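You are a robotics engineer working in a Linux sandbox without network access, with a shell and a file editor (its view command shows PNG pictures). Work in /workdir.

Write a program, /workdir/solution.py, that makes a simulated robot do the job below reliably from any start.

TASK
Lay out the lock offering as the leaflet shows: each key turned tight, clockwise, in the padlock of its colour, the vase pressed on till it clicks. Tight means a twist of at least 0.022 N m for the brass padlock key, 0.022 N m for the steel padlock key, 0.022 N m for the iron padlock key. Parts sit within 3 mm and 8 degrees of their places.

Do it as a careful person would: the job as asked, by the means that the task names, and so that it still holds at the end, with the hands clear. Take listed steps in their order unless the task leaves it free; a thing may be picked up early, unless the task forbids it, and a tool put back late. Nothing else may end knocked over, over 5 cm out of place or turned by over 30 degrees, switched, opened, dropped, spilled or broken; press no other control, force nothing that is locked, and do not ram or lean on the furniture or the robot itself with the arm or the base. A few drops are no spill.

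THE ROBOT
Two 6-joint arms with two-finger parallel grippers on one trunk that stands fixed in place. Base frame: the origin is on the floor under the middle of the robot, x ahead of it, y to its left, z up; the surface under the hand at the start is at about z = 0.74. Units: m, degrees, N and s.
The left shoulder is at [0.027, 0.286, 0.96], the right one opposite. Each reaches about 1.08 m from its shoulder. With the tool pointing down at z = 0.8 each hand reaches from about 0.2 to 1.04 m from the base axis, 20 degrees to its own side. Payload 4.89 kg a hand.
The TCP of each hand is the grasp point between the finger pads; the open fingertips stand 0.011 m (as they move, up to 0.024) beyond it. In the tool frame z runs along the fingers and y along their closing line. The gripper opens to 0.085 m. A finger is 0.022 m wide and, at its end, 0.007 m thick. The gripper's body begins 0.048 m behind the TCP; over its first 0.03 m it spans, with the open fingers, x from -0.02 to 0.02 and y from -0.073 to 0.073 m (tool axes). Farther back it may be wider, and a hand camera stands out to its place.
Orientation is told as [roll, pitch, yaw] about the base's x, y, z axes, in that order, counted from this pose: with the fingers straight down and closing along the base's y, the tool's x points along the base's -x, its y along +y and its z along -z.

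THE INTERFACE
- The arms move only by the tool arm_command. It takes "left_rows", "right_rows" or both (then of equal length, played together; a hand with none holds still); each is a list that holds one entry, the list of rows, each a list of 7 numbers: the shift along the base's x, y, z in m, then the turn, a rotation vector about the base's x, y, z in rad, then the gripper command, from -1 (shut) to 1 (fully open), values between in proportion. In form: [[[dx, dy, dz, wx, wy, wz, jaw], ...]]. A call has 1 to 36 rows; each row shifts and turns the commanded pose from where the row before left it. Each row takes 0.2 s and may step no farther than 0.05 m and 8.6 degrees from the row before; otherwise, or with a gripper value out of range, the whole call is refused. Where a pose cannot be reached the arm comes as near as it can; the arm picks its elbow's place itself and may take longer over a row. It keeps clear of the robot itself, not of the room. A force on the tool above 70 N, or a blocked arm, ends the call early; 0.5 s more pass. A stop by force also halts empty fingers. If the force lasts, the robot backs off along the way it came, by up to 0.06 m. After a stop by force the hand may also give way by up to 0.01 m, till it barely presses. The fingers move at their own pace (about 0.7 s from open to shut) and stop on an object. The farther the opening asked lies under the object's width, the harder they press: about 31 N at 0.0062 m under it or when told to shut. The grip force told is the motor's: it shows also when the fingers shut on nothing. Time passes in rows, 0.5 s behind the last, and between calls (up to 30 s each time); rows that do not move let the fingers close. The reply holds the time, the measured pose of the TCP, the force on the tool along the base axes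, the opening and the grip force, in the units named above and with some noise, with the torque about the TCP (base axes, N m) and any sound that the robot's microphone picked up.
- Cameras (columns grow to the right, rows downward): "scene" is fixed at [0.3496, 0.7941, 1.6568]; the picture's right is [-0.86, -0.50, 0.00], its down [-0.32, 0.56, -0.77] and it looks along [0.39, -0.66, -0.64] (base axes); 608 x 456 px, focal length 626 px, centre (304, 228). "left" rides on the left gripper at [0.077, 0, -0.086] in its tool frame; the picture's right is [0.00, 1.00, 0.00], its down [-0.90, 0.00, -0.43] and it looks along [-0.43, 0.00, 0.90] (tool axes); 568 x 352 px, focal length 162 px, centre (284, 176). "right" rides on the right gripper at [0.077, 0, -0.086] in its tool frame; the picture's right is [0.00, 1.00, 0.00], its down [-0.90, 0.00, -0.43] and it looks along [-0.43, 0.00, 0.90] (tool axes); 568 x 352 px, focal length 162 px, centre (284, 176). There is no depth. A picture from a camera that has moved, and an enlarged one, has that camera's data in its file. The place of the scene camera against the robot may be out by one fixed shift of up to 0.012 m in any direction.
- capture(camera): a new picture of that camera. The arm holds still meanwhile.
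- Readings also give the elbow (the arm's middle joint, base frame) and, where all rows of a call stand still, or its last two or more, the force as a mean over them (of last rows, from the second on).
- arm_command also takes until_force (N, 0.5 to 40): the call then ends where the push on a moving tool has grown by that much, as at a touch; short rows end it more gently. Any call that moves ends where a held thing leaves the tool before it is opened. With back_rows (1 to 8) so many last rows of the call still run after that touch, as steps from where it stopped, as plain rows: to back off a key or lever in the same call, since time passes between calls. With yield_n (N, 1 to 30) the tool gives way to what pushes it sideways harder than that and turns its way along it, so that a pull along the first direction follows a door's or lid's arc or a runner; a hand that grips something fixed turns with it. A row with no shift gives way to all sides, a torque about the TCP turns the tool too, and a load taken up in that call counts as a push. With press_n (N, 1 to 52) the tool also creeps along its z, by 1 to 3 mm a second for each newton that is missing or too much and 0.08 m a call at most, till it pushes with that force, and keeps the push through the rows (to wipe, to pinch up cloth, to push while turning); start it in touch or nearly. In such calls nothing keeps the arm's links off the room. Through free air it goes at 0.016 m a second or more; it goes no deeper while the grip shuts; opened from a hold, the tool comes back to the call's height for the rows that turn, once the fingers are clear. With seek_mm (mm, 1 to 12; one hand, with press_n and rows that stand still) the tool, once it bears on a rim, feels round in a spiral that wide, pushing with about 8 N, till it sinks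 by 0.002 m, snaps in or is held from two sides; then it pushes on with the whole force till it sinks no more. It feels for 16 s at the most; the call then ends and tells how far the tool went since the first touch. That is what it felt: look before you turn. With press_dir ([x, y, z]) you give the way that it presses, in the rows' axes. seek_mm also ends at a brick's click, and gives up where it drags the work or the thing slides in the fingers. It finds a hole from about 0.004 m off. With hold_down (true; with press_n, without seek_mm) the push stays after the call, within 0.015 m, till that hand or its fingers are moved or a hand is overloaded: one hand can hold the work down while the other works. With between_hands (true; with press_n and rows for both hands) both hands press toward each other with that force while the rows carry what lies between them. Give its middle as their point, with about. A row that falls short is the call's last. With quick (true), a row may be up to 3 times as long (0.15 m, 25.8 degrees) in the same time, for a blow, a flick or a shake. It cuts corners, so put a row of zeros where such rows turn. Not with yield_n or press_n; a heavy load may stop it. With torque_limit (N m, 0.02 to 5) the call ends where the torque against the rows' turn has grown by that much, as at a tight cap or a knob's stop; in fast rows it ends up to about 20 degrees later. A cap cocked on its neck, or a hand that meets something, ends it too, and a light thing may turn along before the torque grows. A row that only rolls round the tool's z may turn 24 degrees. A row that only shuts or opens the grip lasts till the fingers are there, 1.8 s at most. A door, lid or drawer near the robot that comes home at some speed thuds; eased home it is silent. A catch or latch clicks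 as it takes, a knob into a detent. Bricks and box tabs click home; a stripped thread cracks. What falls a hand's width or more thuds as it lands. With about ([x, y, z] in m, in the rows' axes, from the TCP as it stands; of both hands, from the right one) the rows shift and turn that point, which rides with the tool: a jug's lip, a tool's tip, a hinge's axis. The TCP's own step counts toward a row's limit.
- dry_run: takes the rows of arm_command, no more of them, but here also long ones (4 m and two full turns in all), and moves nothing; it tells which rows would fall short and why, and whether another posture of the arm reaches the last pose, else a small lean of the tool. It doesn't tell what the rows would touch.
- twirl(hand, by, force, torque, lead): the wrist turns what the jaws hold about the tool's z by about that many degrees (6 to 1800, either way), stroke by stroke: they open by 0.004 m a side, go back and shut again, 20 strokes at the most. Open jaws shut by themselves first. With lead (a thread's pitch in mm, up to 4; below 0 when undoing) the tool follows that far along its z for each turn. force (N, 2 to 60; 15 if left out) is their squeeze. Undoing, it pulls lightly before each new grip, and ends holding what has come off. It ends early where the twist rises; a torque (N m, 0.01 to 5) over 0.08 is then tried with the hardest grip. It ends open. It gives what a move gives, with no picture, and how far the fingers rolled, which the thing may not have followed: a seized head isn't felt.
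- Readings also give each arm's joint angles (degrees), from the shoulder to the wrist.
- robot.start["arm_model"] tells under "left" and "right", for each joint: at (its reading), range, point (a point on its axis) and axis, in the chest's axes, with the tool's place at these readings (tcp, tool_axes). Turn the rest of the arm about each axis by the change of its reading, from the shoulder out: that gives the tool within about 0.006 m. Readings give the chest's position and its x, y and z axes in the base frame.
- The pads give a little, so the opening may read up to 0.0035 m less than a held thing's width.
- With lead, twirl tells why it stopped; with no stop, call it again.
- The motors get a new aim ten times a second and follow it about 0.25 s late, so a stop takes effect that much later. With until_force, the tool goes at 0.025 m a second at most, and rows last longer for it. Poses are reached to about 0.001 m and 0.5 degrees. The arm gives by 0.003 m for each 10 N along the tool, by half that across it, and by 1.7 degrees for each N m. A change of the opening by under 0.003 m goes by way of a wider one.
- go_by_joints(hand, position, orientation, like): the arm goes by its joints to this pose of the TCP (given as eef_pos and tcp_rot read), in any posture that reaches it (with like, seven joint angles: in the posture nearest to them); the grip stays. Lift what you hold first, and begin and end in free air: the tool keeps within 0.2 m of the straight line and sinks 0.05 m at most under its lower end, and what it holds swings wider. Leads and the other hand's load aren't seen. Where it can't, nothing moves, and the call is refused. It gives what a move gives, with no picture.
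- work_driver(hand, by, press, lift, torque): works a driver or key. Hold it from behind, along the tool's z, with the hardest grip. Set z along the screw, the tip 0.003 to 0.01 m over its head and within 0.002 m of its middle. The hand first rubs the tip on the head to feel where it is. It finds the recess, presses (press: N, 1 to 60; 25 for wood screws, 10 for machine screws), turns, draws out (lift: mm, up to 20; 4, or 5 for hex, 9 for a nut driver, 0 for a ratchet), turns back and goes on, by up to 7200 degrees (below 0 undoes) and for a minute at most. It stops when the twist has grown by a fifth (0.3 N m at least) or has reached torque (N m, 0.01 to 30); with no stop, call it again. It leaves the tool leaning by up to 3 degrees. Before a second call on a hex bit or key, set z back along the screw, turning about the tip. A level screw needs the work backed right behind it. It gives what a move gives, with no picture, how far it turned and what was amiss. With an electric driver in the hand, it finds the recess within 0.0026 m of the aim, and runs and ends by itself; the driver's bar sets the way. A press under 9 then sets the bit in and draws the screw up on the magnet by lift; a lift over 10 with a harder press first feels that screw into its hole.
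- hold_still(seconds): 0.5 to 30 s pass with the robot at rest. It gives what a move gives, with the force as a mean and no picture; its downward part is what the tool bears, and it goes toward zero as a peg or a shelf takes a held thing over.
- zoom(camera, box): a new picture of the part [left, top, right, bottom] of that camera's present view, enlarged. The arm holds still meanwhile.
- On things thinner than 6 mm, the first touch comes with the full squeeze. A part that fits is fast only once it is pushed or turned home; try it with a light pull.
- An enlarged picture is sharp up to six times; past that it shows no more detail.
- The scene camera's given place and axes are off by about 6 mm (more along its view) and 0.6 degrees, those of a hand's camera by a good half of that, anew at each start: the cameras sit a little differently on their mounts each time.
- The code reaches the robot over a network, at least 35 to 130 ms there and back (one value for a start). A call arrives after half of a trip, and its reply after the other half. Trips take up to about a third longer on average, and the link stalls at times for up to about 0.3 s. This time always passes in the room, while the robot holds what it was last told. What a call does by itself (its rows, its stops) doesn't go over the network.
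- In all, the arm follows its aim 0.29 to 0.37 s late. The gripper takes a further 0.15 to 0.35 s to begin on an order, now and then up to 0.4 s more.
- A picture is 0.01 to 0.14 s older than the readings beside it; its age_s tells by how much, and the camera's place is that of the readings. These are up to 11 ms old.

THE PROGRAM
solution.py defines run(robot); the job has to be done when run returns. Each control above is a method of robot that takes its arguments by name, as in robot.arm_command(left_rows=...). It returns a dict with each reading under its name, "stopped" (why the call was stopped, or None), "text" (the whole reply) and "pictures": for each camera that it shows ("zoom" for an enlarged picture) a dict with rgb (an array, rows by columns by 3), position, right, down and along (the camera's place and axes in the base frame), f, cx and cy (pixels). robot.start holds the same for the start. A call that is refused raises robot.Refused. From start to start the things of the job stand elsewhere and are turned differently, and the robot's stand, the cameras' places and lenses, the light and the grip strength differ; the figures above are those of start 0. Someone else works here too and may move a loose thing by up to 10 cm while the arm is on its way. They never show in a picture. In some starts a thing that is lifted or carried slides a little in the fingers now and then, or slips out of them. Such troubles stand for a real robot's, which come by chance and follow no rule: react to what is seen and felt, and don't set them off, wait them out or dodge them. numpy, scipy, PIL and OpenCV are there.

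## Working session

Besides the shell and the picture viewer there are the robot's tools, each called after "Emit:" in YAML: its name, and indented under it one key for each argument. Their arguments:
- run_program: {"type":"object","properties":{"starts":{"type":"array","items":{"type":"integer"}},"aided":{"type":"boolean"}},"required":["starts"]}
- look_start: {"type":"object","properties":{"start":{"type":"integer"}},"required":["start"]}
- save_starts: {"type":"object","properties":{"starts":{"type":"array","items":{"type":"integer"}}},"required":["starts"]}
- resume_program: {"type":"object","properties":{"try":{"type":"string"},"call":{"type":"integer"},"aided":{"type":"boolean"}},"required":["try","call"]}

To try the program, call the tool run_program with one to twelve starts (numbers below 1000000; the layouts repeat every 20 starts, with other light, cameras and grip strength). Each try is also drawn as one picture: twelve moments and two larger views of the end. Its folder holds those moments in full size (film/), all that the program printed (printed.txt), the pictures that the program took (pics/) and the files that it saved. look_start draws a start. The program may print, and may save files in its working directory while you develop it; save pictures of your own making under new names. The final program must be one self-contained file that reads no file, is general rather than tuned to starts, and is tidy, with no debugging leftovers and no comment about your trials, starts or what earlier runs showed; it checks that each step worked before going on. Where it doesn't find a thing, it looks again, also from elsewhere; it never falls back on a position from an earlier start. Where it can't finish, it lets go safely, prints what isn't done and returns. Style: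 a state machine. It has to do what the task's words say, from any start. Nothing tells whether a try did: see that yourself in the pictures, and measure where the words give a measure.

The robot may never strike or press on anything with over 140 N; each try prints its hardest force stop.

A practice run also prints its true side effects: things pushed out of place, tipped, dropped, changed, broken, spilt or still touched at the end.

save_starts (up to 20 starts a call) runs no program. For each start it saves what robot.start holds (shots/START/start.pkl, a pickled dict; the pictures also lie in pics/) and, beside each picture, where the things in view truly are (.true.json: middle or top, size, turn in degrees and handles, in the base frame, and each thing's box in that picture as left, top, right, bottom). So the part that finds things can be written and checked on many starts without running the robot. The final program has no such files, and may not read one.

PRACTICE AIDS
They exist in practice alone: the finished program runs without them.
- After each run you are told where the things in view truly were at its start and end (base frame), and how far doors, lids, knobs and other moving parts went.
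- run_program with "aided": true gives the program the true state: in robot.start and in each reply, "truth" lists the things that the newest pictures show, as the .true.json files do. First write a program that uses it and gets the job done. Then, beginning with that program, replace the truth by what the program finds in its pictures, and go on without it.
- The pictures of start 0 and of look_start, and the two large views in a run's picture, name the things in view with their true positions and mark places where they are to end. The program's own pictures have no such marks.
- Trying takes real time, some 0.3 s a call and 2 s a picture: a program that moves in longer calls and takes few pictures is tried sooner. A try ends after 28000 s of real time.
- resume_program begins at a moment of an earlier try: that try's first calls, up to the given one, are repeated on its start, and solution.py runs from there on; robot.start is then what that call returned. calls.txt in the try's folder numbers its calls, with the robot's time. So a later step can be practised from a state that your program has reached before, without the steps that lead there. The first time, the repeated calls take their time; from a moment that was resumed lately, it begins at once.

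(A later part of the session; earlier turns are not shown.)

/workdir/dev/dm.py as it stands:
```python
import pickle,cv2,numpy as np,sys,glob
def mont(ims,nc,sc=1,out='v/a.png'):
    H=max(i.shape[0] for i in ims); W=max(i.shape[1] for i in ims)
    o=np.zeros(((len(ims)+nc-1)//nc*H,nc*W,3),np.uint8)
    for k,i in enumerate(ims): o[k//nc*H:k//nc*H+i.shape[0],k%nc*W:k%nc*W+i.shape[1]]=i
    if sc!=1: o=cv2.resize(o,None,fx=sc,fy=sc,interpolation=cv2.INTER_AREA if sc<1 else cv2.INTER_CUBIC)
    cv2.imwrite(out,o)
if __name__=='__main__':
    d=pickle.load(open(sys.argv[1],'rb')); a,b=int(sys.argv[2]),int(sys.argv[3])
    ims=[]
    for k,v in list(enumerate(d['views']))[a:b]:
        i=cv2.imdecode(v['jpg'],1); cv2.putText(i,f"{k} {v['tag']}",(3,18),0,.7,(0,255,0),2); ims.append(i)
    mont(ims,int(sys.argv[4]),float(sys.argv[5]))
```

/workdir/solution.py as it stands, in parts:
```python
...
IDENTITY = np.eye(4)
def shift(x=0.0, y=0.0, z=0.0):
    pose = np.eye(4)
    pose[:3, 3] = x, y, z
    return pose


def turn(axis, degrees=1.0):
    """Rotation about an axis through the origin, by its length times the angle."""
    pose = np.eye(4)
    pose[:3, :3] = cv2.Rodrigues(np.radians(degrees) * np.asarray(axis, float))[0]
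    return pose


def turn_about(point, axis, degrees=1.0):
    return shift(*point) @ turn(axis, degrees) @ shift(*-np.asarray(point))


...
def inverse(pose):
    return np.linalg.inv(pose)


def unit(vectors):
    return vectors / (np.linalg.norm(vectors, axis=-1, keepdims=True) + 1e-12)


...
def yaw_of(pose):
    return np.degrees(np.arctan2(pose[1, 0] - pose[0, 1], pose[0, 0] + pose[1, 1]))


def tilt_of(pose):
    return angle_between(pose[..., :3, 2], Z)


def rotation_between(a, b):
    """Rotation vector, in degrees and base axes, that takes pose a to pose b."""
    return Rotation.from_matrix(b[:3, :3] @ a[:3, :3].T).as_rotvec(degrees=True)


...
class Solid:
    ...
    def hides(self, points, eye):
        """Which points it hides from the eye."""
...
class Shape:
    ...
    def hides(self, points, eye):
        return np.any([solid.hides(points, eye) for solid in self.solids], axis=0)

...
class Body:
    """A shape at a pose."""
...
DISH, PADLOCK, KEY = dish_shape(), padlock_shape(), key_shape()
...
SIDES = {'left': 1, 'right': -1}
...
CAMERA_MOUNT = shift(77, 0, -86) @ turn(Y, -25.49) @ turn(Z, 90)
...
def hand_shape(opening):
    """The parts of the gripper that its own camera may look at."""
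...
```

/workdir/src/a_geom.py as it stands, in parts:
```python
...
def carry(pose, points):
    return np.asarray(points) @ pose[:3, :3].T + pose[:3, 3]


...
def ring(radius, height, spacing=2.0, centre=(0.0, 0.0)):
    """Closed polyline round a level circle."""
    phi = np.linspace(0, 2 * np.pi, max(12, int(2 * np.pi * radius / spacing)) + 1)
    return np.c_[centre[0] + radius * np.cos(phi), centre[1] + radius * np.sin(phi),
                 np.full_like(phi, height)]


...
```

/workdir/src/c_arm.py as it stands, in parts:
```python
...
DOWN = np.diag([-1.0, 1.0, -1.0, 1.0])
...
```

View /workdir/v/a.png

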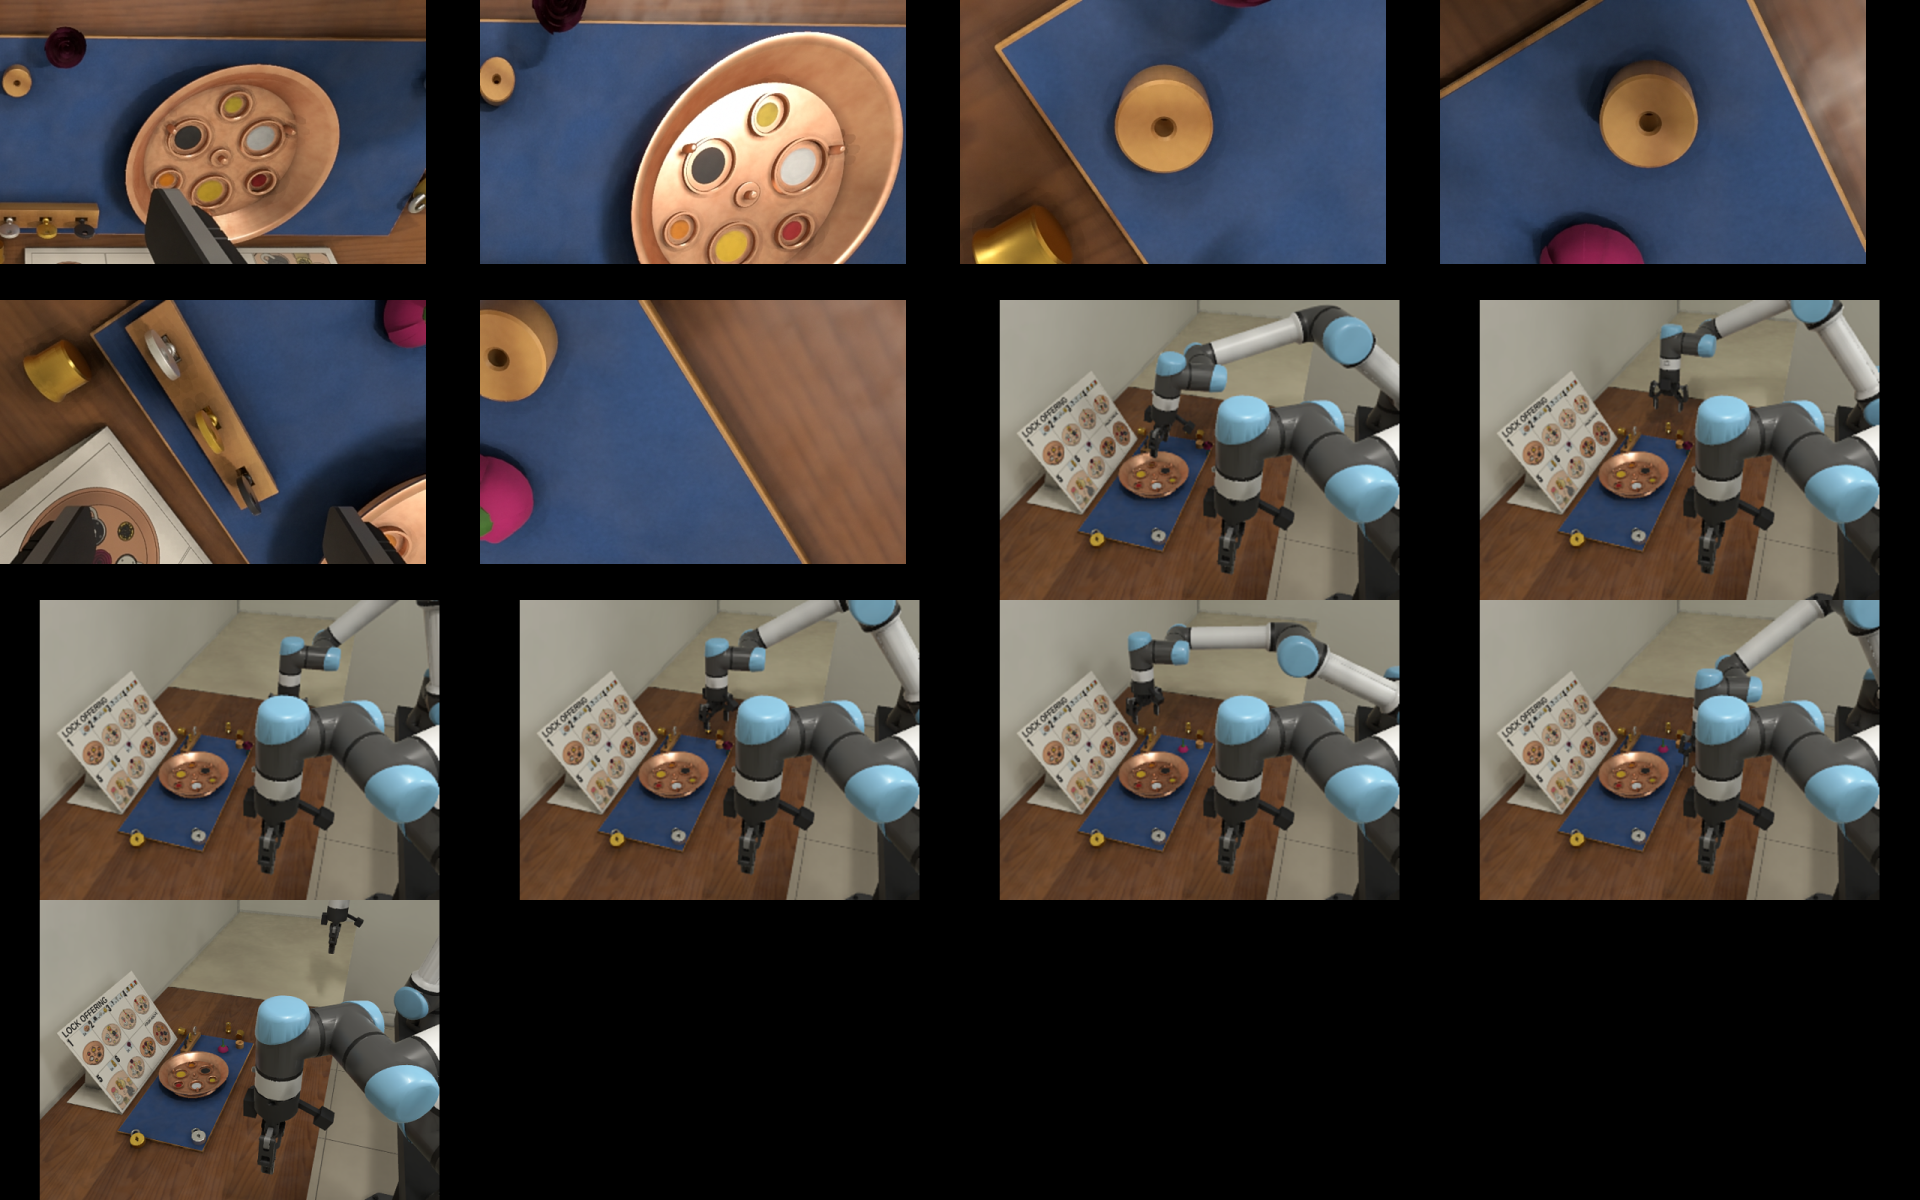

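Emit:
run_program:
  starts: [1,2,3,5,6,7,8,10,11,12,14,16]
  aided: true

```text
start 1: the program ran to its end; ended at 143 s after 92 calls; force stops 0; side effects: none; picture: runs/016_start1/film.png
truly, at the start (base frame, m): copper lock dish middle [0.711, -0.014, 0.769], turned 90.0 degrees; brass padlock middle [0.787, 0.206, 0.758], turned -129.0 degrees; steel padlock middle [0.668, 0.22, 0.758], turned 67.0 degrees; iron padlock middle [0.481, 0.026, 0.749], turned -148.0 degrees; kumkum cup middle [0.652, -0.222, 0.763], turned -99.0 degrees; turmeric cup middle [0.477, -0.039, 0.754], turned 177.0 degrees; rice cup middle [0.952, -0.27, 0.754], turned 141.0 degrees; pink rose middle [0.637, -0.335, 0.766], turned -168.0 degrees; brass padlock key middle [0.777, -0.23, 0.775], turned -90.0 degrees; steel padlock key middle [0.777, -0.275, 0.775], turned -90.0 degrees; iron padlock key middle [0.777, -0.185, 0.775], turned -90.0 degrees; brass bud vase middle [0.568, 0.12, 0.769], turned 80.0 degrees; blue felt board middle [0.685, -0.035, 0.754], turned -90.0 degrees; lock offering leaflet middle [0.944, 0.025, 0.873], turned -89.0 degrees
truly, at the end (base frame, m): copper lock dish middle [0.711, -0.014, 0.769], turned 90.0 degrees; brass padlock middle [0.787, 0.206, 0.758], turned -129.0 degrees; steel padlock middle [0.668, 0.22, 0.758], turned 67.0 degrees; iron padlock middle [0.481, 0.026, 0.749], turned -148.0 degrees; kumkum cup middle [0.652, -0.222, 0.763], turned -99.0 degrees; turmeric cup middle [0.477, -0.039, 0.754], turned 177.0 degrees; rice cup middle [0.952, -0.27, 0.754], turned 141.0 degrees; pink rose middle [0.637, -0.335, 0.766], turned -168.0 degrees; brass padlock key middle [0.777, -0.23, 0.775], turned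 -90.0 degrees; steel padlock key middle [0.777, -0.275, 0.775], turned -90.0 degrees; iron padlock key middle [0.777, -0.185, 0.775], turned -90.0 degrees; brass bud vase middle [0.568, 0.12, 0.769], turned 80.0 degrees
54 []

start 2: the program ran to its end; ended at 133 s after 92 calls; force stops 0; side effects: none; picture: runs/016_start2/film.png
truly, at the start (base frame, m): copper lock dish middle [0.64, 0.026, 0.769], turned -91.0 degrees; brass padlock middle [0.58, 0.201, 0.758], turned -6.0 degrees; steel padlock middle [0.724, 0.293, 0.759], turned -139.0 degrees; iron padlock middle [0.441, 0.136, 0.749], turned -56.0 degrees; kumkum cup middle [0.606, -0.146, 0.763], turned -18.0 degrees; turmeric cup middle [0.376, -0.16, 0.754], turned -155.0 degrees; rice cup middle [0.524, -0.316, 0.754], turned -95.0 degrees; pink rose middle [0.458, 0.061, 0.766], turned 17.0 degrees; brass padlock key middle [0.728, -0.171, 0.775], turned -91.0 degrees; steel padlock key middle [0.727, -0.216, 0.775], turned -91.0 degrees; iron padlock key middle [0.729, -0.126, 0.775], turned -91.0 degrees; brass bud vase middle [0.406, -0.003, 0.761], turned -90.0 degrees; blue felt board middle [0.64, 0.026, 0.754], turned -91.0 degrees
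truly, at the end (base frame, m): copper lock dish middle [0.64, 0.026, 0.769], turned -91.0 degrees; brass padlock middle [0.58, 0.201, 0.758], turned -6.0 degrees; steel padlock middle [0.724, 0.293, 0.759], turned -139.0 degrees; iron padlock middle [0.441, 0.136, 0.749], turned -56.0 degrees; kumkum cup middle [0.606, -0.146, 0.763], turned -18.0 degrees; turmeric cup middle [0.376, -0.16, 0.754], turned -155.0 degrees; rice cup middle [0.524, -0.316, 0.754], turned -95.0 degrees; pink rose middle [0.458, 0.061, 0.766], turned 17.0 degrees; brass padlock key middle [0.728, -0.171, 0.775], turned -91.0 degrees; steel padlock key middle [0.727, -0.216, 0.775], turned -91.0 degrees; iron padlock key middle [0.729, -0.126, 0.775], turned -91.0 degrees; brass bud vase middle [0.406, -0.003, 0.761], turned -90.0 degrees
54 []

start 3: the program ran to its end; ended at 137 s after 92 calls; force stops 0; side effects: none; picture: runs/016_start3/film.png
truly, at the start (base frame, m): copper lock dish middle [0.685, 0.115, 0.769], turned -90.0 degrees; brass padlock middle [0.8, 0.286, 0.758], turned 110.0 degrees; steel padlock middle [0.531, 0.342, 0.751], turned 179.0 degrees; iron padlock middle [0.709, 0.407, 0.749], turned -8.0 degrees; kumkum cup middle [0.456, 0.069, 0.754], turned -177.0 degrees; turmeric cup middle [0.703, -0.257, 0.754], turned 93.0 degrees; rice cup middle [0.423, -0.038, 0.754], turned 147.0 degrees; pink rose middle [0.626, -0.185, 0.766], turned -60.0 degrees; brass padlock key middle [0.777, -0.08, 0.775], turned -90.0 degrees; steel padlock key middle [0.777, -0.125, 0.775], turned -90.0 degrees; iron padlock key middle [0.777, -0.035, 0.775], turned -90.0 degrees; brass bud vase middle [0.76, -0.212, 0.761], turned 65.0 degrees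; blue felt board middle [0.685, 0.115, 0.754], turned -90.0 degrees
truly, at the end (base frame, m): copper lock dish middle [0.685, 0.115, 0.769], turned -90.0 degrees; brass padlock middle [0.8, 0.286, 0.758], turned 110.0 degrees; steel padlock middle [0.531, 0.342, 0.751], turned 179.0 degrees; iron padlock middle [0.709, 0.407, 0.749], turned -8.0 degrees; kumkum cup middle [0.456, 0.069, 0.754], turned -177.0 degrees; turmeric cup middle [0.703, -0.257, 0.754], turned 93.0 degrees; rice cup middle [0.423, -0.038, 0.754], turned 147.0 degrees; pink rose middle [0.626, -0.185, 0.766], turned -60.0 degrees; brass padlock key middle [0.777, -0.08, 0.775], turned -90.0 degrees; steel padlock key middle [0.777, -0.125, 0.775], turned -90.0 degrees; iron padlock key middle [0.777, -0.035, 0.775], turned -90.0 degrees; brass bud vase middle [0.76, -0.212, 0.761], turned 65.0 degrees
54 []

start 5: the program ran to its end; ended at 131 s after 92 calls; force stops 0; side effects: none; picture: runs/016_start5/film.png
truly, at the start (base frame, m): copper lock dish middle [0.74, -0.078, 0.769], turned -90.0 degrees; brass padlock middle [0.53, 0.05, 0.749], turned 115.0 degrees; steel padlock middle [0.743, 0.151, 0.758], turned -131.0 degrees; iron padlock middle [0.663, 0.156, 0.758], turned -121.0 degrees; kumkum cup middle [0.668, -0.28, 0.763], turned -175.0 degrees; turmeric cup middle [0.56, -0.238, 0.754], turned -164.0 degrees; rice cup middle [0.658, -0.379, 0.754], turned -152.0 degrees; pink rose middle [0.54, -0.101, 0.766], turned 153.0 degrees; brass padlock key middle [0.833, -0.272, 0.775], turned -90.0 degrees; steel padlock key middle [0.834, -0.317, 0.775], turned -90.0 degrees; iron padlock key middle [0.833, -0.227, 0.775], turned -90.0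 degrees; brass bud vase middle [0.809, -0.397, 0.761], turned -8.0 degrees; blue felt board middle [0.74, -0.078, 0.754], turned -90.0 degrees
truly, at the end (base frame, m): copper lock dish middle [0.74, -0.078, 0.769], turned -90.0 degrees; brass padlock middle [0.53, 0.05, 0.749], turned 115.0 degrees; steel padlock middle [0.743, 0.151, 0.758], turned -131.0 degrees; iron padlock middle [0.663, 0.156, 0.758], turned -121.0 degrees; kumkum cup middle [0.668, -0.28, 0.763], turned -175.0 degrees; turmeric cup middle [0.56, -0.238, 0.754], turned -164.0 degrees; rice cup middle [0.658, -0.379, 0.754], turned -152.0 degrees; pink rose middle [0.54, -0.101, 0.766], turned 153.0 degrees; brass padlock key middle [0.833, -0.272, 0.775], turned -90.0 degrees; steel padlock key middle [0.834, -0.317, 0.775], turned -90.0 degrees; iron padlock key middle [0.833, -0.227, 0.775], turned -90.0 degrees; brass bud vase middle [0.809, -0.397, 0.761], turned -8.0 degrees
54 []

start 6: the program ran to its end; ended at 135 s after 92 calls; force stops 0; side effects: none; picture: runs/016_start6/film.png
truly, at the start (base frame, m): copper lock dish middle [0.835, -0.035, 0.769], turned -90.0 degrees; brass padlock middle [0.733, 0.172, 0.758], turned 99.0 degrees; steel padlock middle [0.813, 0.146, 0.758], turned 110.0 degrees; iron padlock middle [0.788, 0.247, 0.754], turned 7.0 degrees; kumkum cup middle [0.762, -0.295, 0.763], turned -157.0 degrees; turmeric cup middle [0.656, -0.23, 0.754], turned -153.0 degrees; rice cup middle [0.744, -0.357, 0.754], turned -141.0 degrees; pink rose middle [1.011, -0.307, 0.766], turned -23.0 degrees; brass padlock key middle [0.927, -0.23, 0.775], turned -90.0 degrees; steel padlock key middle [0.927, -0.275, 0.775], turned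 -90.0 degrees; iron padlock key middle [0.927, -0.185, 0.775], turned -90.0 degrees; brass bud vase middle [0.891, -0.256, 0.769], turned 101.0 degrees
truly, at the end (base frame, m): copper lock dish middle [0.835, -0.035, 0.769], turned -90.0 degrees; brass padlock middle [0.733, 0.172, 0.758], turned 99.0 degrees; steel padlock middle [0.813, 0.146, 0.758], turned 110.0 degrees; iron padlock middle [0.788, 0.247, 0.754], turned 7.0 degrees; kumkum cup middle [0.762, -0.295, 0.763], turned -157.0 degrees; turmeric cup middle [0.656, -0.23, 0.754], turned -153.0 degrees; rice cup middle [0.744, -0.357, 0.754], turned -141.0 degrees; pink rose middle [1.011, -0.307, 0.766], turned -23.0 degrees; brass padlock key middle [0.927, -0.23, 0.775], turned -90.0 degrees; steel padlock key middle [0.927, -0.275, 0.775], turned -90.0 degrees; iron padlock key middle [0.927, -0.185, 0.775], turned -90.0 degrees; brass bud vase middle [0.891, -0.256, 0.769], turned 101.0 degrees
54 []

start 7: the program ran to its end; ended at 139 s after 92 calls; force stops 0; side effects: none; picture: runs/016_start7/film.png
truly, at the start (base frame, m): copper lock dish middle [0.78, 0.126, 0.769], turned -92.0 degrees; brass padlock middle [0.877, 0.313, 0.758], turned -7.0 degrees; steel padlock middle [0.778, 0.309, 0.758], turned 116.0 degrees; iron padlock middle [0.647, 0.32, 0.756], turned -30.0 degrees; kumkum cup middle [0.744, -0.247, 0.754], turned -75.0 degrees; turmeric cup middle [0.81, -0.06, 0.763], turned 15.0 degrees; rice cup middle [0.597, 0.141, 0.754], turned -45.0 degrees; pink rose middle [0.699, -0.136, 0.775], turned 164.0 degrees; brass padlock key middle [0.866, -0.072, 0.775], turned -92.0 degrees; steel padlock key middle [0.865, -0.117, 0.775],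 turned -92.0 degrees; iron padlock key middle [0.867, -0.027, 0.775], turned -92.0 degrees; brass bud vase middle [0.817, -0.212, 0.761], turned 47.0 degrees
truly, at the end (base frame, m): copper lock dish middle [0.78, 0.126, 0.769], turned -92.0 degrees; brass padlock middle [0.877, 0.313, 0.758], turned -7.0 degrees; steel padlock middle [0.778, 0.309, 0.758], turned 116.0 degrees; iron padlock middle [0.647, 0.32, 0.756], turned -30.0 degrees; turmeric cup middle [0.81, -0.06, 0.763], turned 15.0 degrees; rice cup middle [0.597, 0.141, 0.754], turned -45.0 degrees; pink rose middle [0.699, -0.136, 0.775], turned 164.0 degrees; brass padlock key middle [0.866, -0.072, 0.775], turned -92.0 degrees; steel padlock key middle [0.865, -0.117, 0.775], turned -92.0 degrees; iron padlock key middle [0.867, -0.027, 0.775], turned -92.0 degrees; brass bud vase middle [0.817, -0.212, 0.761], turned 47.0 degrees
54 []

start 8: the program ran to its end; ended at 136 s after 92 calls; force stops 0; side effects: none; picture: runs/016_start8/film.png
truly, at the start (base frame, m): copper lock dish middle [0.785, 0.015, 0.769], turned -90.0 degrees; brass padlock middle [0.783, 0.247, 0.758], turned 107.0 degrees; steel padlock middle [0.61, 0.096, 0.749], turned 56.0 degrees; iron padlock middle [0.554, -0.004, 0.749], turned -176.0 degrees; kumkum cup middle [0.779, -0.197, 0.763], turned 19.0 degrees; turmeric cup middle [0.661, -0.302, 0.754], turned 59.0 degrees; rice cup middle [0.621, -0.137, 0.754], turned -90.0 degrees; pink rose middle [0.628, 0.01, 0.766], turned 119.0 degrees; brass padlock key middle [0.877, -0.18, 0.775], turned -90.0 degrees; steel padlock key middle [0.877, -0.225, 0.775], turned -90.0 degrees; iron padlock key middle [0.877, -0.135,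 0.775], turned -90.0 degrees; brass bud vase middle [0.557, -0.25, 0.761], turned 85.0 degrees; blue felt board middle [0.785, 0.015, 0.754], turned -90.0 degrees
truly, at the end (base frame, m): copper lock dish middle [0.785, 0.015, 0.769], turned -90.0 degrees; brass padlock middle [0.783, 0.247, 0.758], turned 107.0 degrees; steel padlock middle [0.61, 0.096, 0.749], turned 56.0 degrees; iron padlock middle [0.554, -0.004, 0.749], turned -176.0 degrees; kumkum cup middle [0.779, -0.197, 0.763], turned 19.0 degrees; rice cup middle [0.621, -0.137, 0.754], turned -90.0 degrees; pink rose middle [0.628, 0.01, 0.766], turned 119.0 degrees; brass padlock key middle [0.877, -0.18, 0.775], turned -90.0 degrees; steel padlock key middle [0.877, -0.225, 0.775], turned -90.0 degrees; iron padlock key middle [0.877, -0.135, 0.775], turned -90.0 degrees; brass bud vase middle [0.557, -0.25, 0.761], turned 85.0 degrees
54 []

start 10: the program ran to its end; ended at 138 s after 92 calls; force stops 0; side effects: none; picture: runs/016_start10/film.png
truly, at the start (base frame, m): copper lock dish middle [0.685, 0.065, 0.769], turned -90.0 degrees; brass padlock middle [0.533, 0.314, 0.751], turned -178.0 degrees; steel padlock middle [0.671, 0.319, 0.758], turned 81.0 degrees; iron padlock middle [0.487, 0.108, 0.749], turned -139.0 degrees; kumkum cup middle [0.717, -0.28, 0.754], turned -108.0 degrees; turmeric cup middle [0.617, -0.234, 0.754], turned -1.0 degrees; rice cup middle [0.929, -0.232, 0.754], turned -72.0 degrees; pink rose middle [0.828, -0.196, 0.766], turned -159.0 degrees; brass padlock key middle [0.777, -0.13, 0.775], turned -90.0 degrees; steel padlock key middle [0.777, -0.175, 0.775], turned -90.0 degrees; iron padlock key middle [0.777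, -0.085, 0.775], turned -90.0 degrees; brass bud vase middle [0.543, -0.139, 0.761], turned 0.0 degrees; blue felt board middle [0.685, 0.065, 0.754], turned -90.0 degrees; lock offering leaflet middle [0.943, 0.107, 0.873], turned -88.0 degrees
truly, at the end (base frame, m): copper lock dish middle [0.685, 0.065, 0.769], turned -90.0 degrees; brass padlock middle [0.533, 0.314, 0.751], turned -178.0 degrees; steel padlock middle [0.671, 0.319, 0.758], turned 81.0 degrees; iron padlock middle [0.487, 0.108, 0.749], turned -139.0 degrees; kumkum cup middle [0.717, -0.28, 0.754], turned -108.0 degrees; turmeric cup middle [0.617, -0.234, 0.754], turned -1.0 degrees; rice cup middle [0.929, -0.232, 0.754], turned -72.0 degrees; pink rose middle [0.828, -0.196, 0.766], turned -159.0 degrees; brass padlock key middle [0.777, -0.13, 0.775], turned -90.0 degrees; steel padlock key middle [0.777, -0.175, 0.775], turned -90.0 degrees; iron padlock key middle [0.777, -0.085, 0.775], turned -90.0 degrees; brass bud vase middle [0.543, -0.139, 0.761], turned 0.0 degrees
54 []

start 11: the program ran to its end; ended at 144 s after 92 calls; force stops 0; side effects: none; picture: runs/016_start11/film.png
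truly, at the start (base frame, m): copper lock dish middle [0.691, 0.118, 0.769], turned -90.0 degrees; brass padlock middle [0.775, 0.36, 0.758], turned -66.0 degrees; steel padlock middle [0.616, 0.388, 0.759], turned -59.0 degrees; iron padlock middle [0.455, 0.07, 0.749], turned 118.0 degrees; kumkum cup middle [0.675, -0.258, 0.754], turned -175.0 degrees; turmeric cup middle [0.614, -0.085, 0.763], turned 22.0 degrees; rice cup middle [0.756, -0.213, 0.754], turned -120.0 degrees; pink rose middle [0.716, -0.057, 0.775], turned 100.0 degrees; brass padlock key middle [0.783, -0.077, 0.775], turned -90.0 degrees; steel padlock key middle [0.784, -0.122, 0.775], turned -90.0 degrees; iron padlock key middle [0.783, -0.032, 0.775], turned -90.0 degrees; brass bud vase middle [0.545, -0.096, 0.761], turned -167.0 degrees; blue felt board middle [0.691, 0.117, 0.754], turned -90.0 degrees
truly, at the end (base frame, m): copper lock dish middle [0.691, 0.118, 0.769], turned -90.0 degrees; brass padlock middle [0.775, 0.36, 0.758], turned -66.0 degrees; steel padlock middle [0.616, 0.388, 0.759], turned -59.0 degrees; iron padlock middle [0.455, 0.07, 0.749], turned 118.0 degrees; kumkum cup middle [0.675, -0.258, 0.754], turned -175.0 degrees; turmeric cup middle [0.614, -0.085, 0.763], turned 22.0 degrees; rice cup middle [0.756, -0.213, 0.754], turned -120.0 degrees; pink rose middle [0.716, -0.057, 0.775], turned 100.0 degrees; brass padlock key middle [0.783, -0.077, 0.775], turned -90.0 degrees; steel padlock key middle [0.784, -0.122, 0.775], turned -90.0 degrees; iron padlock key middle [0.783, -0.032, 0.775], turned -90.0 degrees; brass bud vase middle [0.545, -0.096, 0.761], turned -167.0 degrees
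54 []

start 12: the program ran to its end; ended at 140 s after 92 calls; force stops 0; side effects: none; picture: runs/016_start12/film.png
truly, at the start (base frame, m): copper lock dish middle [0.685, 0.065, 0.769], turned -90.0 degrees; brass padlock middle [0.49, 0.239, 0.749], turned 22.0 degrees; steel padlock middle [0.786, 0.314, 0.758], turned -109.0 degrees; iron padlock middle [0.703, 0.298, 0.758], turned 17.0 degrees; kumkum cup middle [0.844, -0.197, 0.754], turned -116.0 degrees; turmeric cup middle [0.671, -0.248, 0.754], turned 93.0 degrees; rice cup middle [0.731, -0.26, 0.754], turned -10.0 degrees; pink rose middle [0.574, -0.228, 0.766], turned 32.0 degrees; brass padlock key middle [0.777, -0.13, 0.775], turned -90.0 degrees; steel padlock key middle [0.777, -0.175, 0.775], turned -90.0 degrees; iron padlock key middle [0.777, -0.085, 0.775], turned -90.0 degrees; brass bud vase middle [0.501, -0.049, 0.761], turned 141.0 degrees; blue felt board middle [0.685, 0.065, 0.754], turned -90.0 degrees
truly, at the end (base frame, m): copper lock dish middle [0.685, 0.065, 0.769], turned -90.0 degrees; steel padlock middle [0.786, 0.314, 0.758], turned -109.0 degrees; iron padlock middle [0.703, 0.298, 0.758], turned 17.0 degrees; kumkum cup middle [0.844, -0.197, 0.754], turned -116.0 degrees; turmeric cup middle [0.671, -0.248, 0.754], turned 93.0 degrees; rice cup middle [0.731, -0.26, 0.754], turned -10.0 degrees; pink rose middle [0.574, -0.228, 0.766], turned 32.0 degrees; brass padlock key middle [0.777, -0.13, 0.775], turned -90.0 degrees; steel padlock key middle [0.777, -0.175, 0.775], turned -90.0 degrees; iron padlock key middle [0.777, -0.085, 0.775], turned -90.0 degrees; brass bud vase middle [0.501, -0.049, 0.761], turned 141.0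 degrees
54 []

start 14: the program ran to its end; ended at 135 s after 92 calls; force stops 0; side effects: none; picture: runs/016_start14/film.png
truly, at the start (base frame, m): copper lock dish middle [0.735, 0.065, 0.769], turned -90.0 degrees; brass padlock middle [0.768, 0.248, 0.758], turned -99.0 degrees; steel padlock middle [0.693, 0.382, 0.749], turned 2.0 degrees; iron padlock middle [0.675, 0.27, 0.758], turned -91.0 degrees; kumkum cup middle [0.794, -0.248, 0.754], turned -77.0 degrees; turmeric cup middle [0.562, -0.266, 0.754], turned -71.0 degrees; rice cup middle [0.574, -0.114, 0.754], turned -92.0 degrees; pink rose middle [0.565, -0.197, 0.766], turned -169.0 degrees; brass padlock key middle [0.827, -0.13, 0.775], turned -90.0 degrees; steel padlock key middle [0.827, -0.175, 0.775], turned -90.0 degrees; iron padlock key middle [0.827, -0.085, 0.775], turned -90.0 degrees; brass bud vase middle [0.729, -0.249, 0.761], turned 166.0 degrees; blue felt board middle [0.735, 0.065, 0.754], turned -90.0 degrees
truly, at the end (base frame, m): copper lock dish middle [0.735, 0.065, 0.769], turned -90.0 degrees; brass padlock middle [0.768, 0.248, 0.758], turned -99.0 degrees; steel padlock middle [0.693, 0.382, 0.749], turned 2.0 degrees; iron padlock middle [0.675, 0.27, 0.758], turned -91.0 degrees; kumkum cup middle [0.794, -0.248, 0.754], turned -77.0 degrees; turmeric cup middle [0.562, -0.266, 0.754], turned -71.0 degrees; rice cup middle [0.574, -0.114, 0.754], turned -92.0 degrees; pink rose middle [0.565, -0.197, 0.766], turned -169.0 degrees; brass padlock key middle [0.827, -0.13, 0.775], turned -90.0 degrees; steel padlock key middle [0.827, -0.175, 0.775], turned -90.0 degrees; iron padlock key middle [0.827, -0.085, 0.775], turned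 -90.0 degrees; brass bud vase middle [0.729, -0.249, 0.761], turned 166.0 degrees
54 []

start 16: the program ran to its end; ended at 145 s after 92 calls; force stops 0; side effects: none; picture: runs/016_start16/film.png
truly, at the start (base frame, m): copper lock dish middle [0.685, -0.035, 0.769], turned -90.0 degrees; brass padlock middle [0.658, 0.163, 0.758], turned -139.0 degrees; steel padlock middle [0.581, 0.23, 0.758], turned 100.0 degrees; iron padlock middle [0.79, 0.222, 0.758], turned -171.0 degrees; kumkum cup middle [0.432, -0.153, 0.754], turned -89.0 degrees; turmeric cup middle [0.901, -0.284, 0.754], turned -103.0 degrees; rice cup middle [0.706, -0.34, 0.754], turned 69.0 degrees; pink rose middle [0.644, -0.356, 0.766], turned -40.0 degrees; brass padlock key middle [0.777, -0.23, 0.775], turned -90.0 degrees; steel padlock key middle [0.777, -0.275, 0.775], turned -90.0 degrees; iron padlock key middle [0.777, -0.185, 0.775], turned -90.0 degrees; brass bud vase middle [0.531, -0.045, 0.761], turned -59.0 degrees; blue felt board middle [0.685, -0.035, 0.754], turned -90.0 degrees
truly, at the end (base frame, m): copper lock dish middle [0.685, -0.035, 0.769], turned -90.0 degrees; brass padlock middle [0.658, 0.163, 0.758], turned -139.0 degrees; steel padlock middle [0.581, 0.23, 0.758], turned 100.0 degrees; iron padlock middle [0.79, 0.222, 0.758], turned -171.0 degrees; kumkum cup middle [0.432, -0.153, 0.754], turned -89.0 degrees; turmeric cup middle [0.901, -0.284, 0.754], turned -103.0 degrees; rice cup middle [0.706, -0.34, 0.754], turned 69.0 degrees; pink rose middle [0.644, -0.356, 0.766], turned -40.0 degrees; brass padlock key middle [0.777, -0.23, 0.775], turned -90.0 degrees; steel padlock key middle [0.777, -0.275,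 0.775], turned -90.0 degrees; iron padlock key middle [0.777, -0.185, 0.775], turned -90.0 degrees; brass bud vase middle [0.531, -0.045, 0.761], turned -59.0 degrees
54 []
```

```bash
cd /workdir; cat > src/d_view.py <<'E'
# --------------------------------------------------------------------------- pictures

def sample(image, pixels):
    """Bilinear samples of an image at pixel places of shape (rows, columns, 2)."""
    return cv2.remap(image, pixels.astype(np.float32), None, cv2.INTER_LINEAR,
                     borderMode=cv2.BORDER_REPLICATE)


def edge_field(rgb, blur=0.8):
    """Per pixel: the three entries of the colour gradient's tensor, and the brightness."""
    smooth = cv2.GaussianBlur(rgb, (0, 0), blur)
    du, dv = (cv2.Scharr(smooth, -1, *order, scale=1 / 32) for order in ((1, 0), (0, 1)))
    light = np.sqrt((cv2.GaussianBlur(rgb, (0, 0), 2.0) ** 2).sum(axis=-1)) + 30
    return np.dstack([(du * du).sum(axis=-1), (du * dv).sum(axis=-1), (dv * dv).sum(axis=-1), light])


def slope_across(field, nu, nv):
    """The colour gradient along a normal; it fades for edges that run another way."""
    uu, uv, vv = field[..., 0], field[..., 1], field[..., 2]
    across = nu * nu * uu + 2 * nu * nv * uv + nv * nv * vv
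    return np.sqrt((across - 4 * (uu + vv - across)).clip(0))


def edge_strength(slope, light):
    contrast = slope / light
    return contrast ** 2 / (contrast ** 2 + 0.018 ** 2)


class View:
    """A picture from a hand camera, with what may stand in the way in it."""

    def __init__(self, picture, nominal, arm):
        self.rgb = np.asarray(picture['rgb'], np.float32)
        self.size = np.array(self.rgb.shape[1::-1])
        self.focal, self.centre = picture['f'], np.array([picture['cx'], picture['cy']]) - 0.5
        self.nominal, self.arm = nominal, arm
        self.tool = nominal @ inverse(CAMERA_MOUNT)
        self.screens = [Body(hand_shape(round(arm.width)), self.tool)]
        self.field = edge_field(self.rgb)

    @property
    def pose(self):
        return self.nominal @ self.arm.mount_error

    @property
    def eye(self):
        return self.pose[:3, 3]

    def project(self, points):
        pose = self.pose
        seen = (points - pose[:3, 3]) @ pose[:3, :3]
        return self.centre + self.focal * seen[..., :2] / seen[..., 2:].clip(1e-3)

    def pixel_size(self, point):
        return (point - self.eye) @ self.pose[:3, 2] / self.focal

    def on_level(self, pixels, height):
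        """Where the rays through the pixels meet a level plane."""
        rays = np.insert((pixels - self.centre) / self.focal, 2, 1, axis=-1) @ self.pose[:3, :3].T
        return self.eye + rays * (height - self.eye[2]) / rays[..., 2:].clip(None, -1e-3)

    def shows(self, points, others=(), border=2):
        pixels = self.project(points)
        shown = np.all((pixels > border) & (pixels < self.size - 1 - border), axis=-1)
        for body in (*self.screens, *others):
            if shown.any():
                shown[shown] = ~body.hides(points[shown], self.eye)
        return shown

    def outline(self, body, others=()):
        """A body's edge samples in sight, with their pixels, their normals in the picture, the
        directions in space that these stand for, and the pixels to a millimetre along them."""
        edges = body.edges(self.eye)
        edges = edges[self.shows(edges[:, :3], others)]
        points, tangents = edges[:, :3], edges[:, 3:6]
        pixels = self.project(points)
        normals = unit(self.project(points + 0.1 * tangents) - pixels)[:, ::-1] * [-1, 1]
        aside = np.cross(tangents, unit(points - self.eye))
        weights = edges[:, 6] * np.linalg.norm(aside, axis=1)
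        aside = unit(aside)
        scale = np.sum((self.project(points + 0.1 * aside) - pixels) * normals, axis=1) / 0.1
        return points, weights, pixels, normals, aside * np.sign(scale)[:, None], np.abs(scale)

    def edges_near(self, pixels, normals, reach):
        """Offsets and strengths of the picture's edges along each normal."""
        steps = np.arange(-reach - 1, reach + 2)
        field = sample(self.field, pixels[:, None] + steps[:, None] * normals[:, None])
        slope = slope_across(field, normals[:, :1], normals[:, 1:])
        before, here, after = slope[:, :-2], slope[:, 1:-1], slope[:, 2:]
        peak = (here > before) & (here >= after)
        bend = np.where(peak, 2 * here - before - after, np.inf)
        return (steps[1:-1] + 0.5 * (after - before) / bend,
                peak * edge_strength(here, field[:, 1:-1, 3]))

    def colours(self, points):
        return sample(self.rgb, self.project(points)[None])[0]


# --------------------------------------------------------------------------- fitting shapes

FREE = (30, 30, 10, 25, 25, 45)     # how far a fit may go: along x, y, z and about x, y, z
LEVEL = (30, 30, 0.3, 0.3, 0.3, 45)
MOUNT_SPREAD = (1.5, 1.5, 1.5, 0.5, 0.5, 0.5)


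def nudged(pose, step, about):
    return shift(*step[:3]) @ turn_about(about, step[3:]) @ pose


def matches(body, view, others, tolerance):
    """Edge samples of a body with the picture's edges that may belong to them, in millimetres."""
    points, weights, pixels, normals, aside, scale = view.outline(body, others)
    if len(points) < 8:
        return None
    width = max(tolerance, 0.7 / np.median(scale))
    offsets, strengths = view.edges_near(pixels, normals, int(2.5 * width * np.median(scale)) + 1)
    return points, weights, aside, offsets / scale[:, None], strengths, width


def fit(body, views, spread=FREE, others=(), tolerances=(1.6, 0.8, 0.4, 0.2), calibrate=False):
    """Move a body till its edges lie on those of the pictures.
    With calibrate, the camera's place on the hand is found along with it."""
    arm = views[0].arm
    stiffness = 1 / np.square(np.r_[spread, MOUNT_SPREAD if calibrate else ()])
    body, gone = Body(body.shape, body.pose), np.zeros(len(stiffness))
    for tolerance in tolerances:
        middle, terms = body.middle, []
        for view in views:
            found = matches(body, view, others, tolerance)
            if found:
                points, weights, aside, *rest = found
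                effect = [aside, np.radians(np.cross(points - middle, aside))]
                if calibrate:
                    effect.append(-aside @ view.pose[:3, :3])
                terms.append((np.hstack(effect + [np.zeros_like(aside)] * calibrate), weights, *rest))
                if calibrate:
                    terms[-1][0][:, 9:] = -np.radians(np.cross(points - view.eye, aside)) @ view.pose[:3, :3]
        step = np.zeros(len(stiffness))
        for _ in range(8):
            normal, pull = np.diag(stiffness), -stiffness * gone
            for effect, weights, offsets, strengths, width in terms:
                belief = strengths * np.exp(-0.5 * ((offsets - (effect @ step)[:, None]) / width) ** 2)
                belief *= (weights / (belief.sum(axis=1) + 0.3) / (2 * width) ** 2)[:, None]
                normal += effect.T @ (effect * belief.sum(axis=1, keepdims=True))
                pull += effect.T @ (belief * offsets).sum(axis=1)
            step = np.linalg.solve(normal, pull)
        gone += step
        body.pose = nudged(body.pose, step[:6], middle)
        if calibrate:
            arm.mount_error = arm.mount_error @ nudged(IDENTITY, step[6:], np.zeros(3))
    return body


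def support(body, views, others=(), tolerance=0.35):
    """The share of a body's edges in sight that the pictures bear out."""
    found, total = 0.0, 20.0
    for view in views:
        match = matches(body, view, others, tolerance)
        if match:
            _, weights, _, offsets, strengths, width = match
            found += weights @ (strengths * np.exp(-0.5 * (offsets / width) ** 2)).max(axis=1)
            total += weights.sum()
    return found / max(total - 20.0, 20.0)


E
cat > dev/build.sh <<'E'
cd /workdir; cat src/[a-z]_*.py > dev/lib.py; cp dev/lib.py solution.py; [ -n "$1" ] && cat $1 >> solution.py; true
E
cat > dev/ds.py <<'E'
import sys,glob,pickle,json; sys.path.insert(0,'/workdir/dev')
from lib import *
from dm import mont
class FA:
    def __init__(s,side): s.side=side; s.mount_error=np.eye(4); s.width=85
def load(start,cal=True):
    f=glob.glob(f'/workdir/runs/01[56]_start{start}/data.pkl')[0]; d=pickle.load(open(f,'rb')); arms={s:FA(s) for s in SIDES}; V=[]
    for v in d['views']:
        w=View(dict(rgb=cv2.imdecode(v['jpg'],1)[...,::-1],f=v['f'],cx=v['cx'],cy=v['cy']),v['nominal'],arms[v['side']]); w.tag=v['tag']; V.append(w)
    T=d['truth']; t=T['copper lock dish']; dish=Body(DISH,shift(t['centre'][0]*1e3,t['centre'][1]*1e3,749)@turn(Z,t['yaw']+90)); dishes={}
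    if cal:
        for s,a in arms.items():
            vs=[v for v in V if v.tag=='dish' and v.arm is a]
            dishes[s]=fit(dish,vs,(30,30,3,.2,.2,30),tolerances=(2.5,1.6,1,.5,.3,.2),calibrate=True)
    return V,T,arms,dishes
STARTS=[0,1,2,3,4,5,6,7,8,10,11,12,13,14,16,18]
def draw(v,bodies,sc=1,others=(),crop=None,txt=''):
    im=v.rgb[...,::-1].clip(0,255).astype(np.uint8); o=np.zeros(2)
    if crop is not None:
        c=v.project(bodies[0].middle); o=np.clip(c-crop/2,0,v.size-crop).astype(int); im=im[o[1]:o[1]+crop,o[0]:o[0]+crop]
    im=cv2.resize(im,None,fx=sc,fy=sc,interpolation=cv2.INTER_CUBIC)
    for b in bodies:
        for p in v.outline(b,others)[2]: cv2.circle(im,tuple(np.rint(((p-o+.5)*sc-.5)*16).astype(int)),12,(0,255,0),-1,cv2.LINE_AA,4)
    cv2.putText(im,txt,(3,16),0,.55,(0,255,255),2)
    return im
def show(p): return f"({p[0,3]:.1f},{p[1,3]:.1f},{p[2,3]:.1f}) yaw {yaw_of(p):.1f} tilt {tilt_of(p):.1f}"
E
sh dev/build.sh; cat > /tmp/t.py <<'E'
from ds import *
import time
for s in STARTS:
    t0=time.time(); V,T,arms,D=load(s); 
    print(s,T['copper lock dish']['centre'],*[f"{show(D[k].pose)} sup {[round(support(D[k],[v]),2) for v in V if v.tag=='dish' and v.arm.side==k]} m {np.round(arms[k].mount_error[:3,3],1)} {np.round(rotation_between(np.eye(4),arms[k].mount_error),2)}".replace('np.float64','') for k in D],f'{time.time()-t0:.1f}',sep='\n   ')
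E
PYTHONPATH=dev python /tmp/t.py
```

```text
Traceback (most recent call last):
  File "/tmp/t.py", line 1, in <module>
    from ds import *
  File "/workdir/dev/ds.py", line 2, in <module>
    from lib import *
  File "/workdir/dev/lib.py", line 12, in <module>
    import cv2
ModuleNotFoundError: No module named 'cv2'
```

```bash
cd /workdir; echo $PYTHONPATH; cp /tmp/t.py dev/t1.py; python dev/t1.py 2>&1 | sed 's/[()]//g' | head -70
```

```text
0
   [0.835, -0.035, 0.769]
   834.8,-34.6,749.3 yaw 0.2 tilt 0.1 sup [0.68, 0.71, 0.72, 0.75] m [ 0.3  1.  -5. ] [ 0.09 -0.05 -0.23]
   834.5,-34.8,749.9 yaw 0.1 tilt 0.1 sup [0.73, 0.71, 0.75, 0.77] m [-0.9  1.6  1.8] [-0.16 -0.42  0.12]
   2.2
1
   [0.711, -0.014, 0.769]
   710.6,-14.1,749.4 yaw -179.6 tilt 0.1 sup [0.78, 0.74, 0.76, 0.78] m [-1.6  0.7  0.5] [ 0.   -0.03 -0.04]
   711.3,-14.0,748.3 yaw -179.5 tilt 0.2 sup [0.71, 0.7, 0.69, 0.72] m [-0.4  2.3 -2.3] [-0.22 -0.03 -0.02]
   2.1
2
   [0.64, 0.026, 0.769]
   639.5,25.6,749.5 yaw -1.0 tilt 0.1 sup [0.66, 0.65, 0.62, 0.73] m [ -0.1  -0.9 -10.5] [-0.13  0.2  -0.16]
   639.7,25.7,748.2 yaw -0.8 tilt 0.1 sup [0.77, 0.8, 0.77, 0.79] m [-1.8  0.7 -1.4] [ 0.    0.1  -0.48]
   1.9
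3
   [0.685, 0.115, 0.769]
   684.9,115.2,748.9 yaw 0.4 tilt 0.1 sup [0.67, 0.68, 0.7, 0.69] m [-3.1 -2.4 -4.3] [-0.03  0.28 -0.03]
   684.8,115.3,749.2 yaw -0.1 tilt 0.1 sup [0.67, 0.71, 0.71, 0.71] m [-2.2 -1.2  5. ] [-0.01  0.06  0.17]
   1.9
4
   [0.8, 0.069, 0.769]
   799.9,69.4,748.7 yaw -0.4 tilt 0.1 sup [0.73, 0.75, 0.76, 0.78] m [-1.7  0.1  1.6] [-0.16  0.09  0.2 ]
   800.5,69.3,748.7 yaw -0.3 tilt 0.1 sup [0.72, 0.76, 0.76, 0.73] m [0.7 4.1 1. ] [ 0.04  0.17 -0.2 ]
   1.9
5
   [0.74, -0.078, 0.769]
   740.2,-77.6,748.6 yaw -0.2 tilt 0.1 sup [0.68, 0.68, 0.64, 0.75] m [-1.2  2.3  3. ] [-0.06 -0.41  0.14]
   740.2,-77.6,748.7 yaw 0.4 tilt 0.1 sup [0.72, 0.72, 0.72, 0.7] m [ 1.3 -0.7 -3. ] [-0.42  0.39  0.16]
   1.9
6
   [0.835, -0.035, 0.769]
   835.1,-35.0,749.6 yaw 0.0 tilt 0.1 sup [0.72, 0.73, 0.72, 0.74] m [-0.8  2.   1.1] [-0.05 -0.12 -0.05]
   834.8,-34.8,748.4 yaw -0.0 tilt 0.2 sup [0.68, 0.71, 0.66, 0.67] m [ 0.1  1.6 -5.6] [ 0.19 -0.1  -0.32]
   2.0
7
   [0.78, 0.126, 0.769]
   779.4,125.8,749.0 yaw -1.6 tilt 0.0 sup [0.55, 0.58, 0.58, 0.69] m [-1.6 -1.  -3.9] [ 0.04  0.02 -0.12]
   779.6,125.9,748.9 yaw -1.7 tilt 0.1 sup [0.7, 0.71, 0.71, 0.74] m [-0.6  2.2  4.1] [-0.15 -0.06 -0.42]
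   1.9
8
   [0.785, 0.015, 0.769]
   784.9,15.0,748.1 yaw 0.3 tilt 0.1 sup [0.65, 0.63, 0.67, 0.72] m [ 0.1  3.1 -0.9] [-0.04  0.28 -0.09]
   784.9,15.4,748.2 yaw 0.7 tilt 0.1 sup [0.72, 0.72, 0.72, 0.74] m [-1.7 -0.1  1.4] [-0.06  0.49 -0.38]
   1.9
10
   [0.685, 0.065, 0.769]
   685.1,64.7,748.4 yaw 0.5 tilt 0.1 sup [0.7, 0.68, 0.7, 0.77] m [-2.  -0.9 -4.6] [-0.36  0.44 -0.32]
   684.9,64.4,748.9 yaw 0.4 tilt 0.2 sup [0.65, 0.7, 0.68, 0.7] m [-3.8  0.1 -6.3] [ 0.2  -0.11 -0.14]
   1.9
11
   [0.691, 0.118, 0.769]
   691.5,117.4,748.2 yaw 0.5 tilt 0.1 sup [0.6, 0.63, 0.66, 0.69] m [-0.8 -3.5 -0. ] [ 0.16 -0.09 -0.18]
   691.2,117.4,748.9 yaw 0.0 tilt 0.2 sup [0.71, 0.74, 0.75, 0.71] m [-0.1 -3.3 -0.4] [ 0.16 -0.27 -0.27]
   1.9
12
   [0.685, 0.065, 0.769]
   685.1,65.7,749.3 yaw 0.9 tilt 0.1 sup [0.71, 0.72, 0.73, 0.76] m [ 2.6 -1.2  1.8] [-0.05  0.47 -0.77]
   685.0,65.7,748.9 yaw 0.3 tilt 0.2 sup [0.69, 0.72, 0.72, 0.72] m [-0.3  3.  -9.3] [-0.08  0.29 -0.19]
   1.9
13
   [0.835, 0.065, 0.769]
   834.8,64.9,750.1 yaw 0.5 tilt 0.1 sup [0.69, 0.72, 0.72, 0.75] m [ 0.8  2.7 -4. ] [ 0.06  0.2  -0.99]
   835.2,65.0,749.6 yaw 0.2 tilt 0.2 sup [0.8, 0.8, 0.77, 0.81] m [ 0.5  1.3 -6.8] [ 0.28 -0.01 -0.37]
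   2.0
14
   [0.735, 0.065, 0.769]
   734.9,64.8,747.8 yaw 0.6 tilt 0.1 sup [0.72, 0.74, 0.74, 0.79] m [ 2.8 -0.7  5.3] [ 0.12 -0.04 -0.48]
   735.4,64.6,748.2 yaw 0.1 tilt 0.2 sup [0.77, 0.8, 0.78, 0.78] m [ 0.1 -1.5  2.3] [-0.1  -0.04 -0.13]
   2.0
```

```bash
cd /workdir; sed -i 's/^MOUNT_SPREAD = .*/MOUNT_SPREAD = (3, 3, 7, 0.5, 0.5, 0.5)/' src/d_view.py; sh dev/build.sh; cat > dev/t1.py <<'E'
from ds import *
for s in STARTS[:12]:
    V,T,arms,D=load(s); o=''
    for k in D:
        o+=f' | {k} mz {arms[k].mount_error[2,3]:.1f} z {D[k].pose[2,3]:.1f}'
        for v in V:
            if v.tag=='tile' and v.arm.side==k and v.shows(carry(D[k].pose,ring(70,18))).mean()>.9:
                b=fit(D[k],[v],(30,30,30,.1,.1,30),tolerances=(3,2,1,.5,.3)); d=b.middle-D[k].middle; r=unit(D[k].middle-v.eye)
                o+=f' along {d@r:.1f} side {np.linalg.norm(d-r*(d@r)):.1f}'
    print(s,o)
E
python dev/t1.py
```

```text
0  | left mz -5.2 z 749.5 along 2.3 side 1.3 | right mz 1.9 z 749.9
1  | left mz 0.5 z 749.4 along 3.0 side 0.6 | right mz -2.3 z 748.3
2  | left mz -10.7 z 749.6 along 2.1 side 1.4 | right mz -1.5 z 748.2 along 0.9 side 3.5
3  | left mz -4.4 z 748.9 along 2.7 side 2.4 | right mz 5.1 z 749.1 along 2.8 side 0.6
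4  | left mz 1.7 z 748.7 along 1.7 side 0.4 along 1.5 side 0.6 | right mz 0.9 z 748.8
5  | left mz 3.0 z 748.6 along 0.6 side 2.1 | right mz -3.0 z 748.7 along 1.8 side 1.8
6  | left mz 1.1 z 749.6 along 1.2 side 1.5 | right mz -5.9 z 748.8
7  | left mz -3.9 z 749.1 along 2.5 side 1.3 along 1.5 side 0.9 | right mz 4.2 z 748.9
8  | left mz -1.0 z 748.1 along 1.6 side 1.3 | right mz 1.4 z 748.1 along 1.1 side 3.9 along 1.0 side 3.6
10  | left mz -4.7 z 748.5 along 1.7 side 2.7 | right mz -6.3 z 749.0 along 1.5 side 2.8 along 2.1 side 3.2
11  | left mz 0.0 z 748.2 along 1.9 side 2.2 | right mz -0.3 z 748.9 along 2.4 side 0.9
12  | left mz 1.8 z 749.3 along 2.5 side 3.4 | right mz -9.4 z 749.0
```

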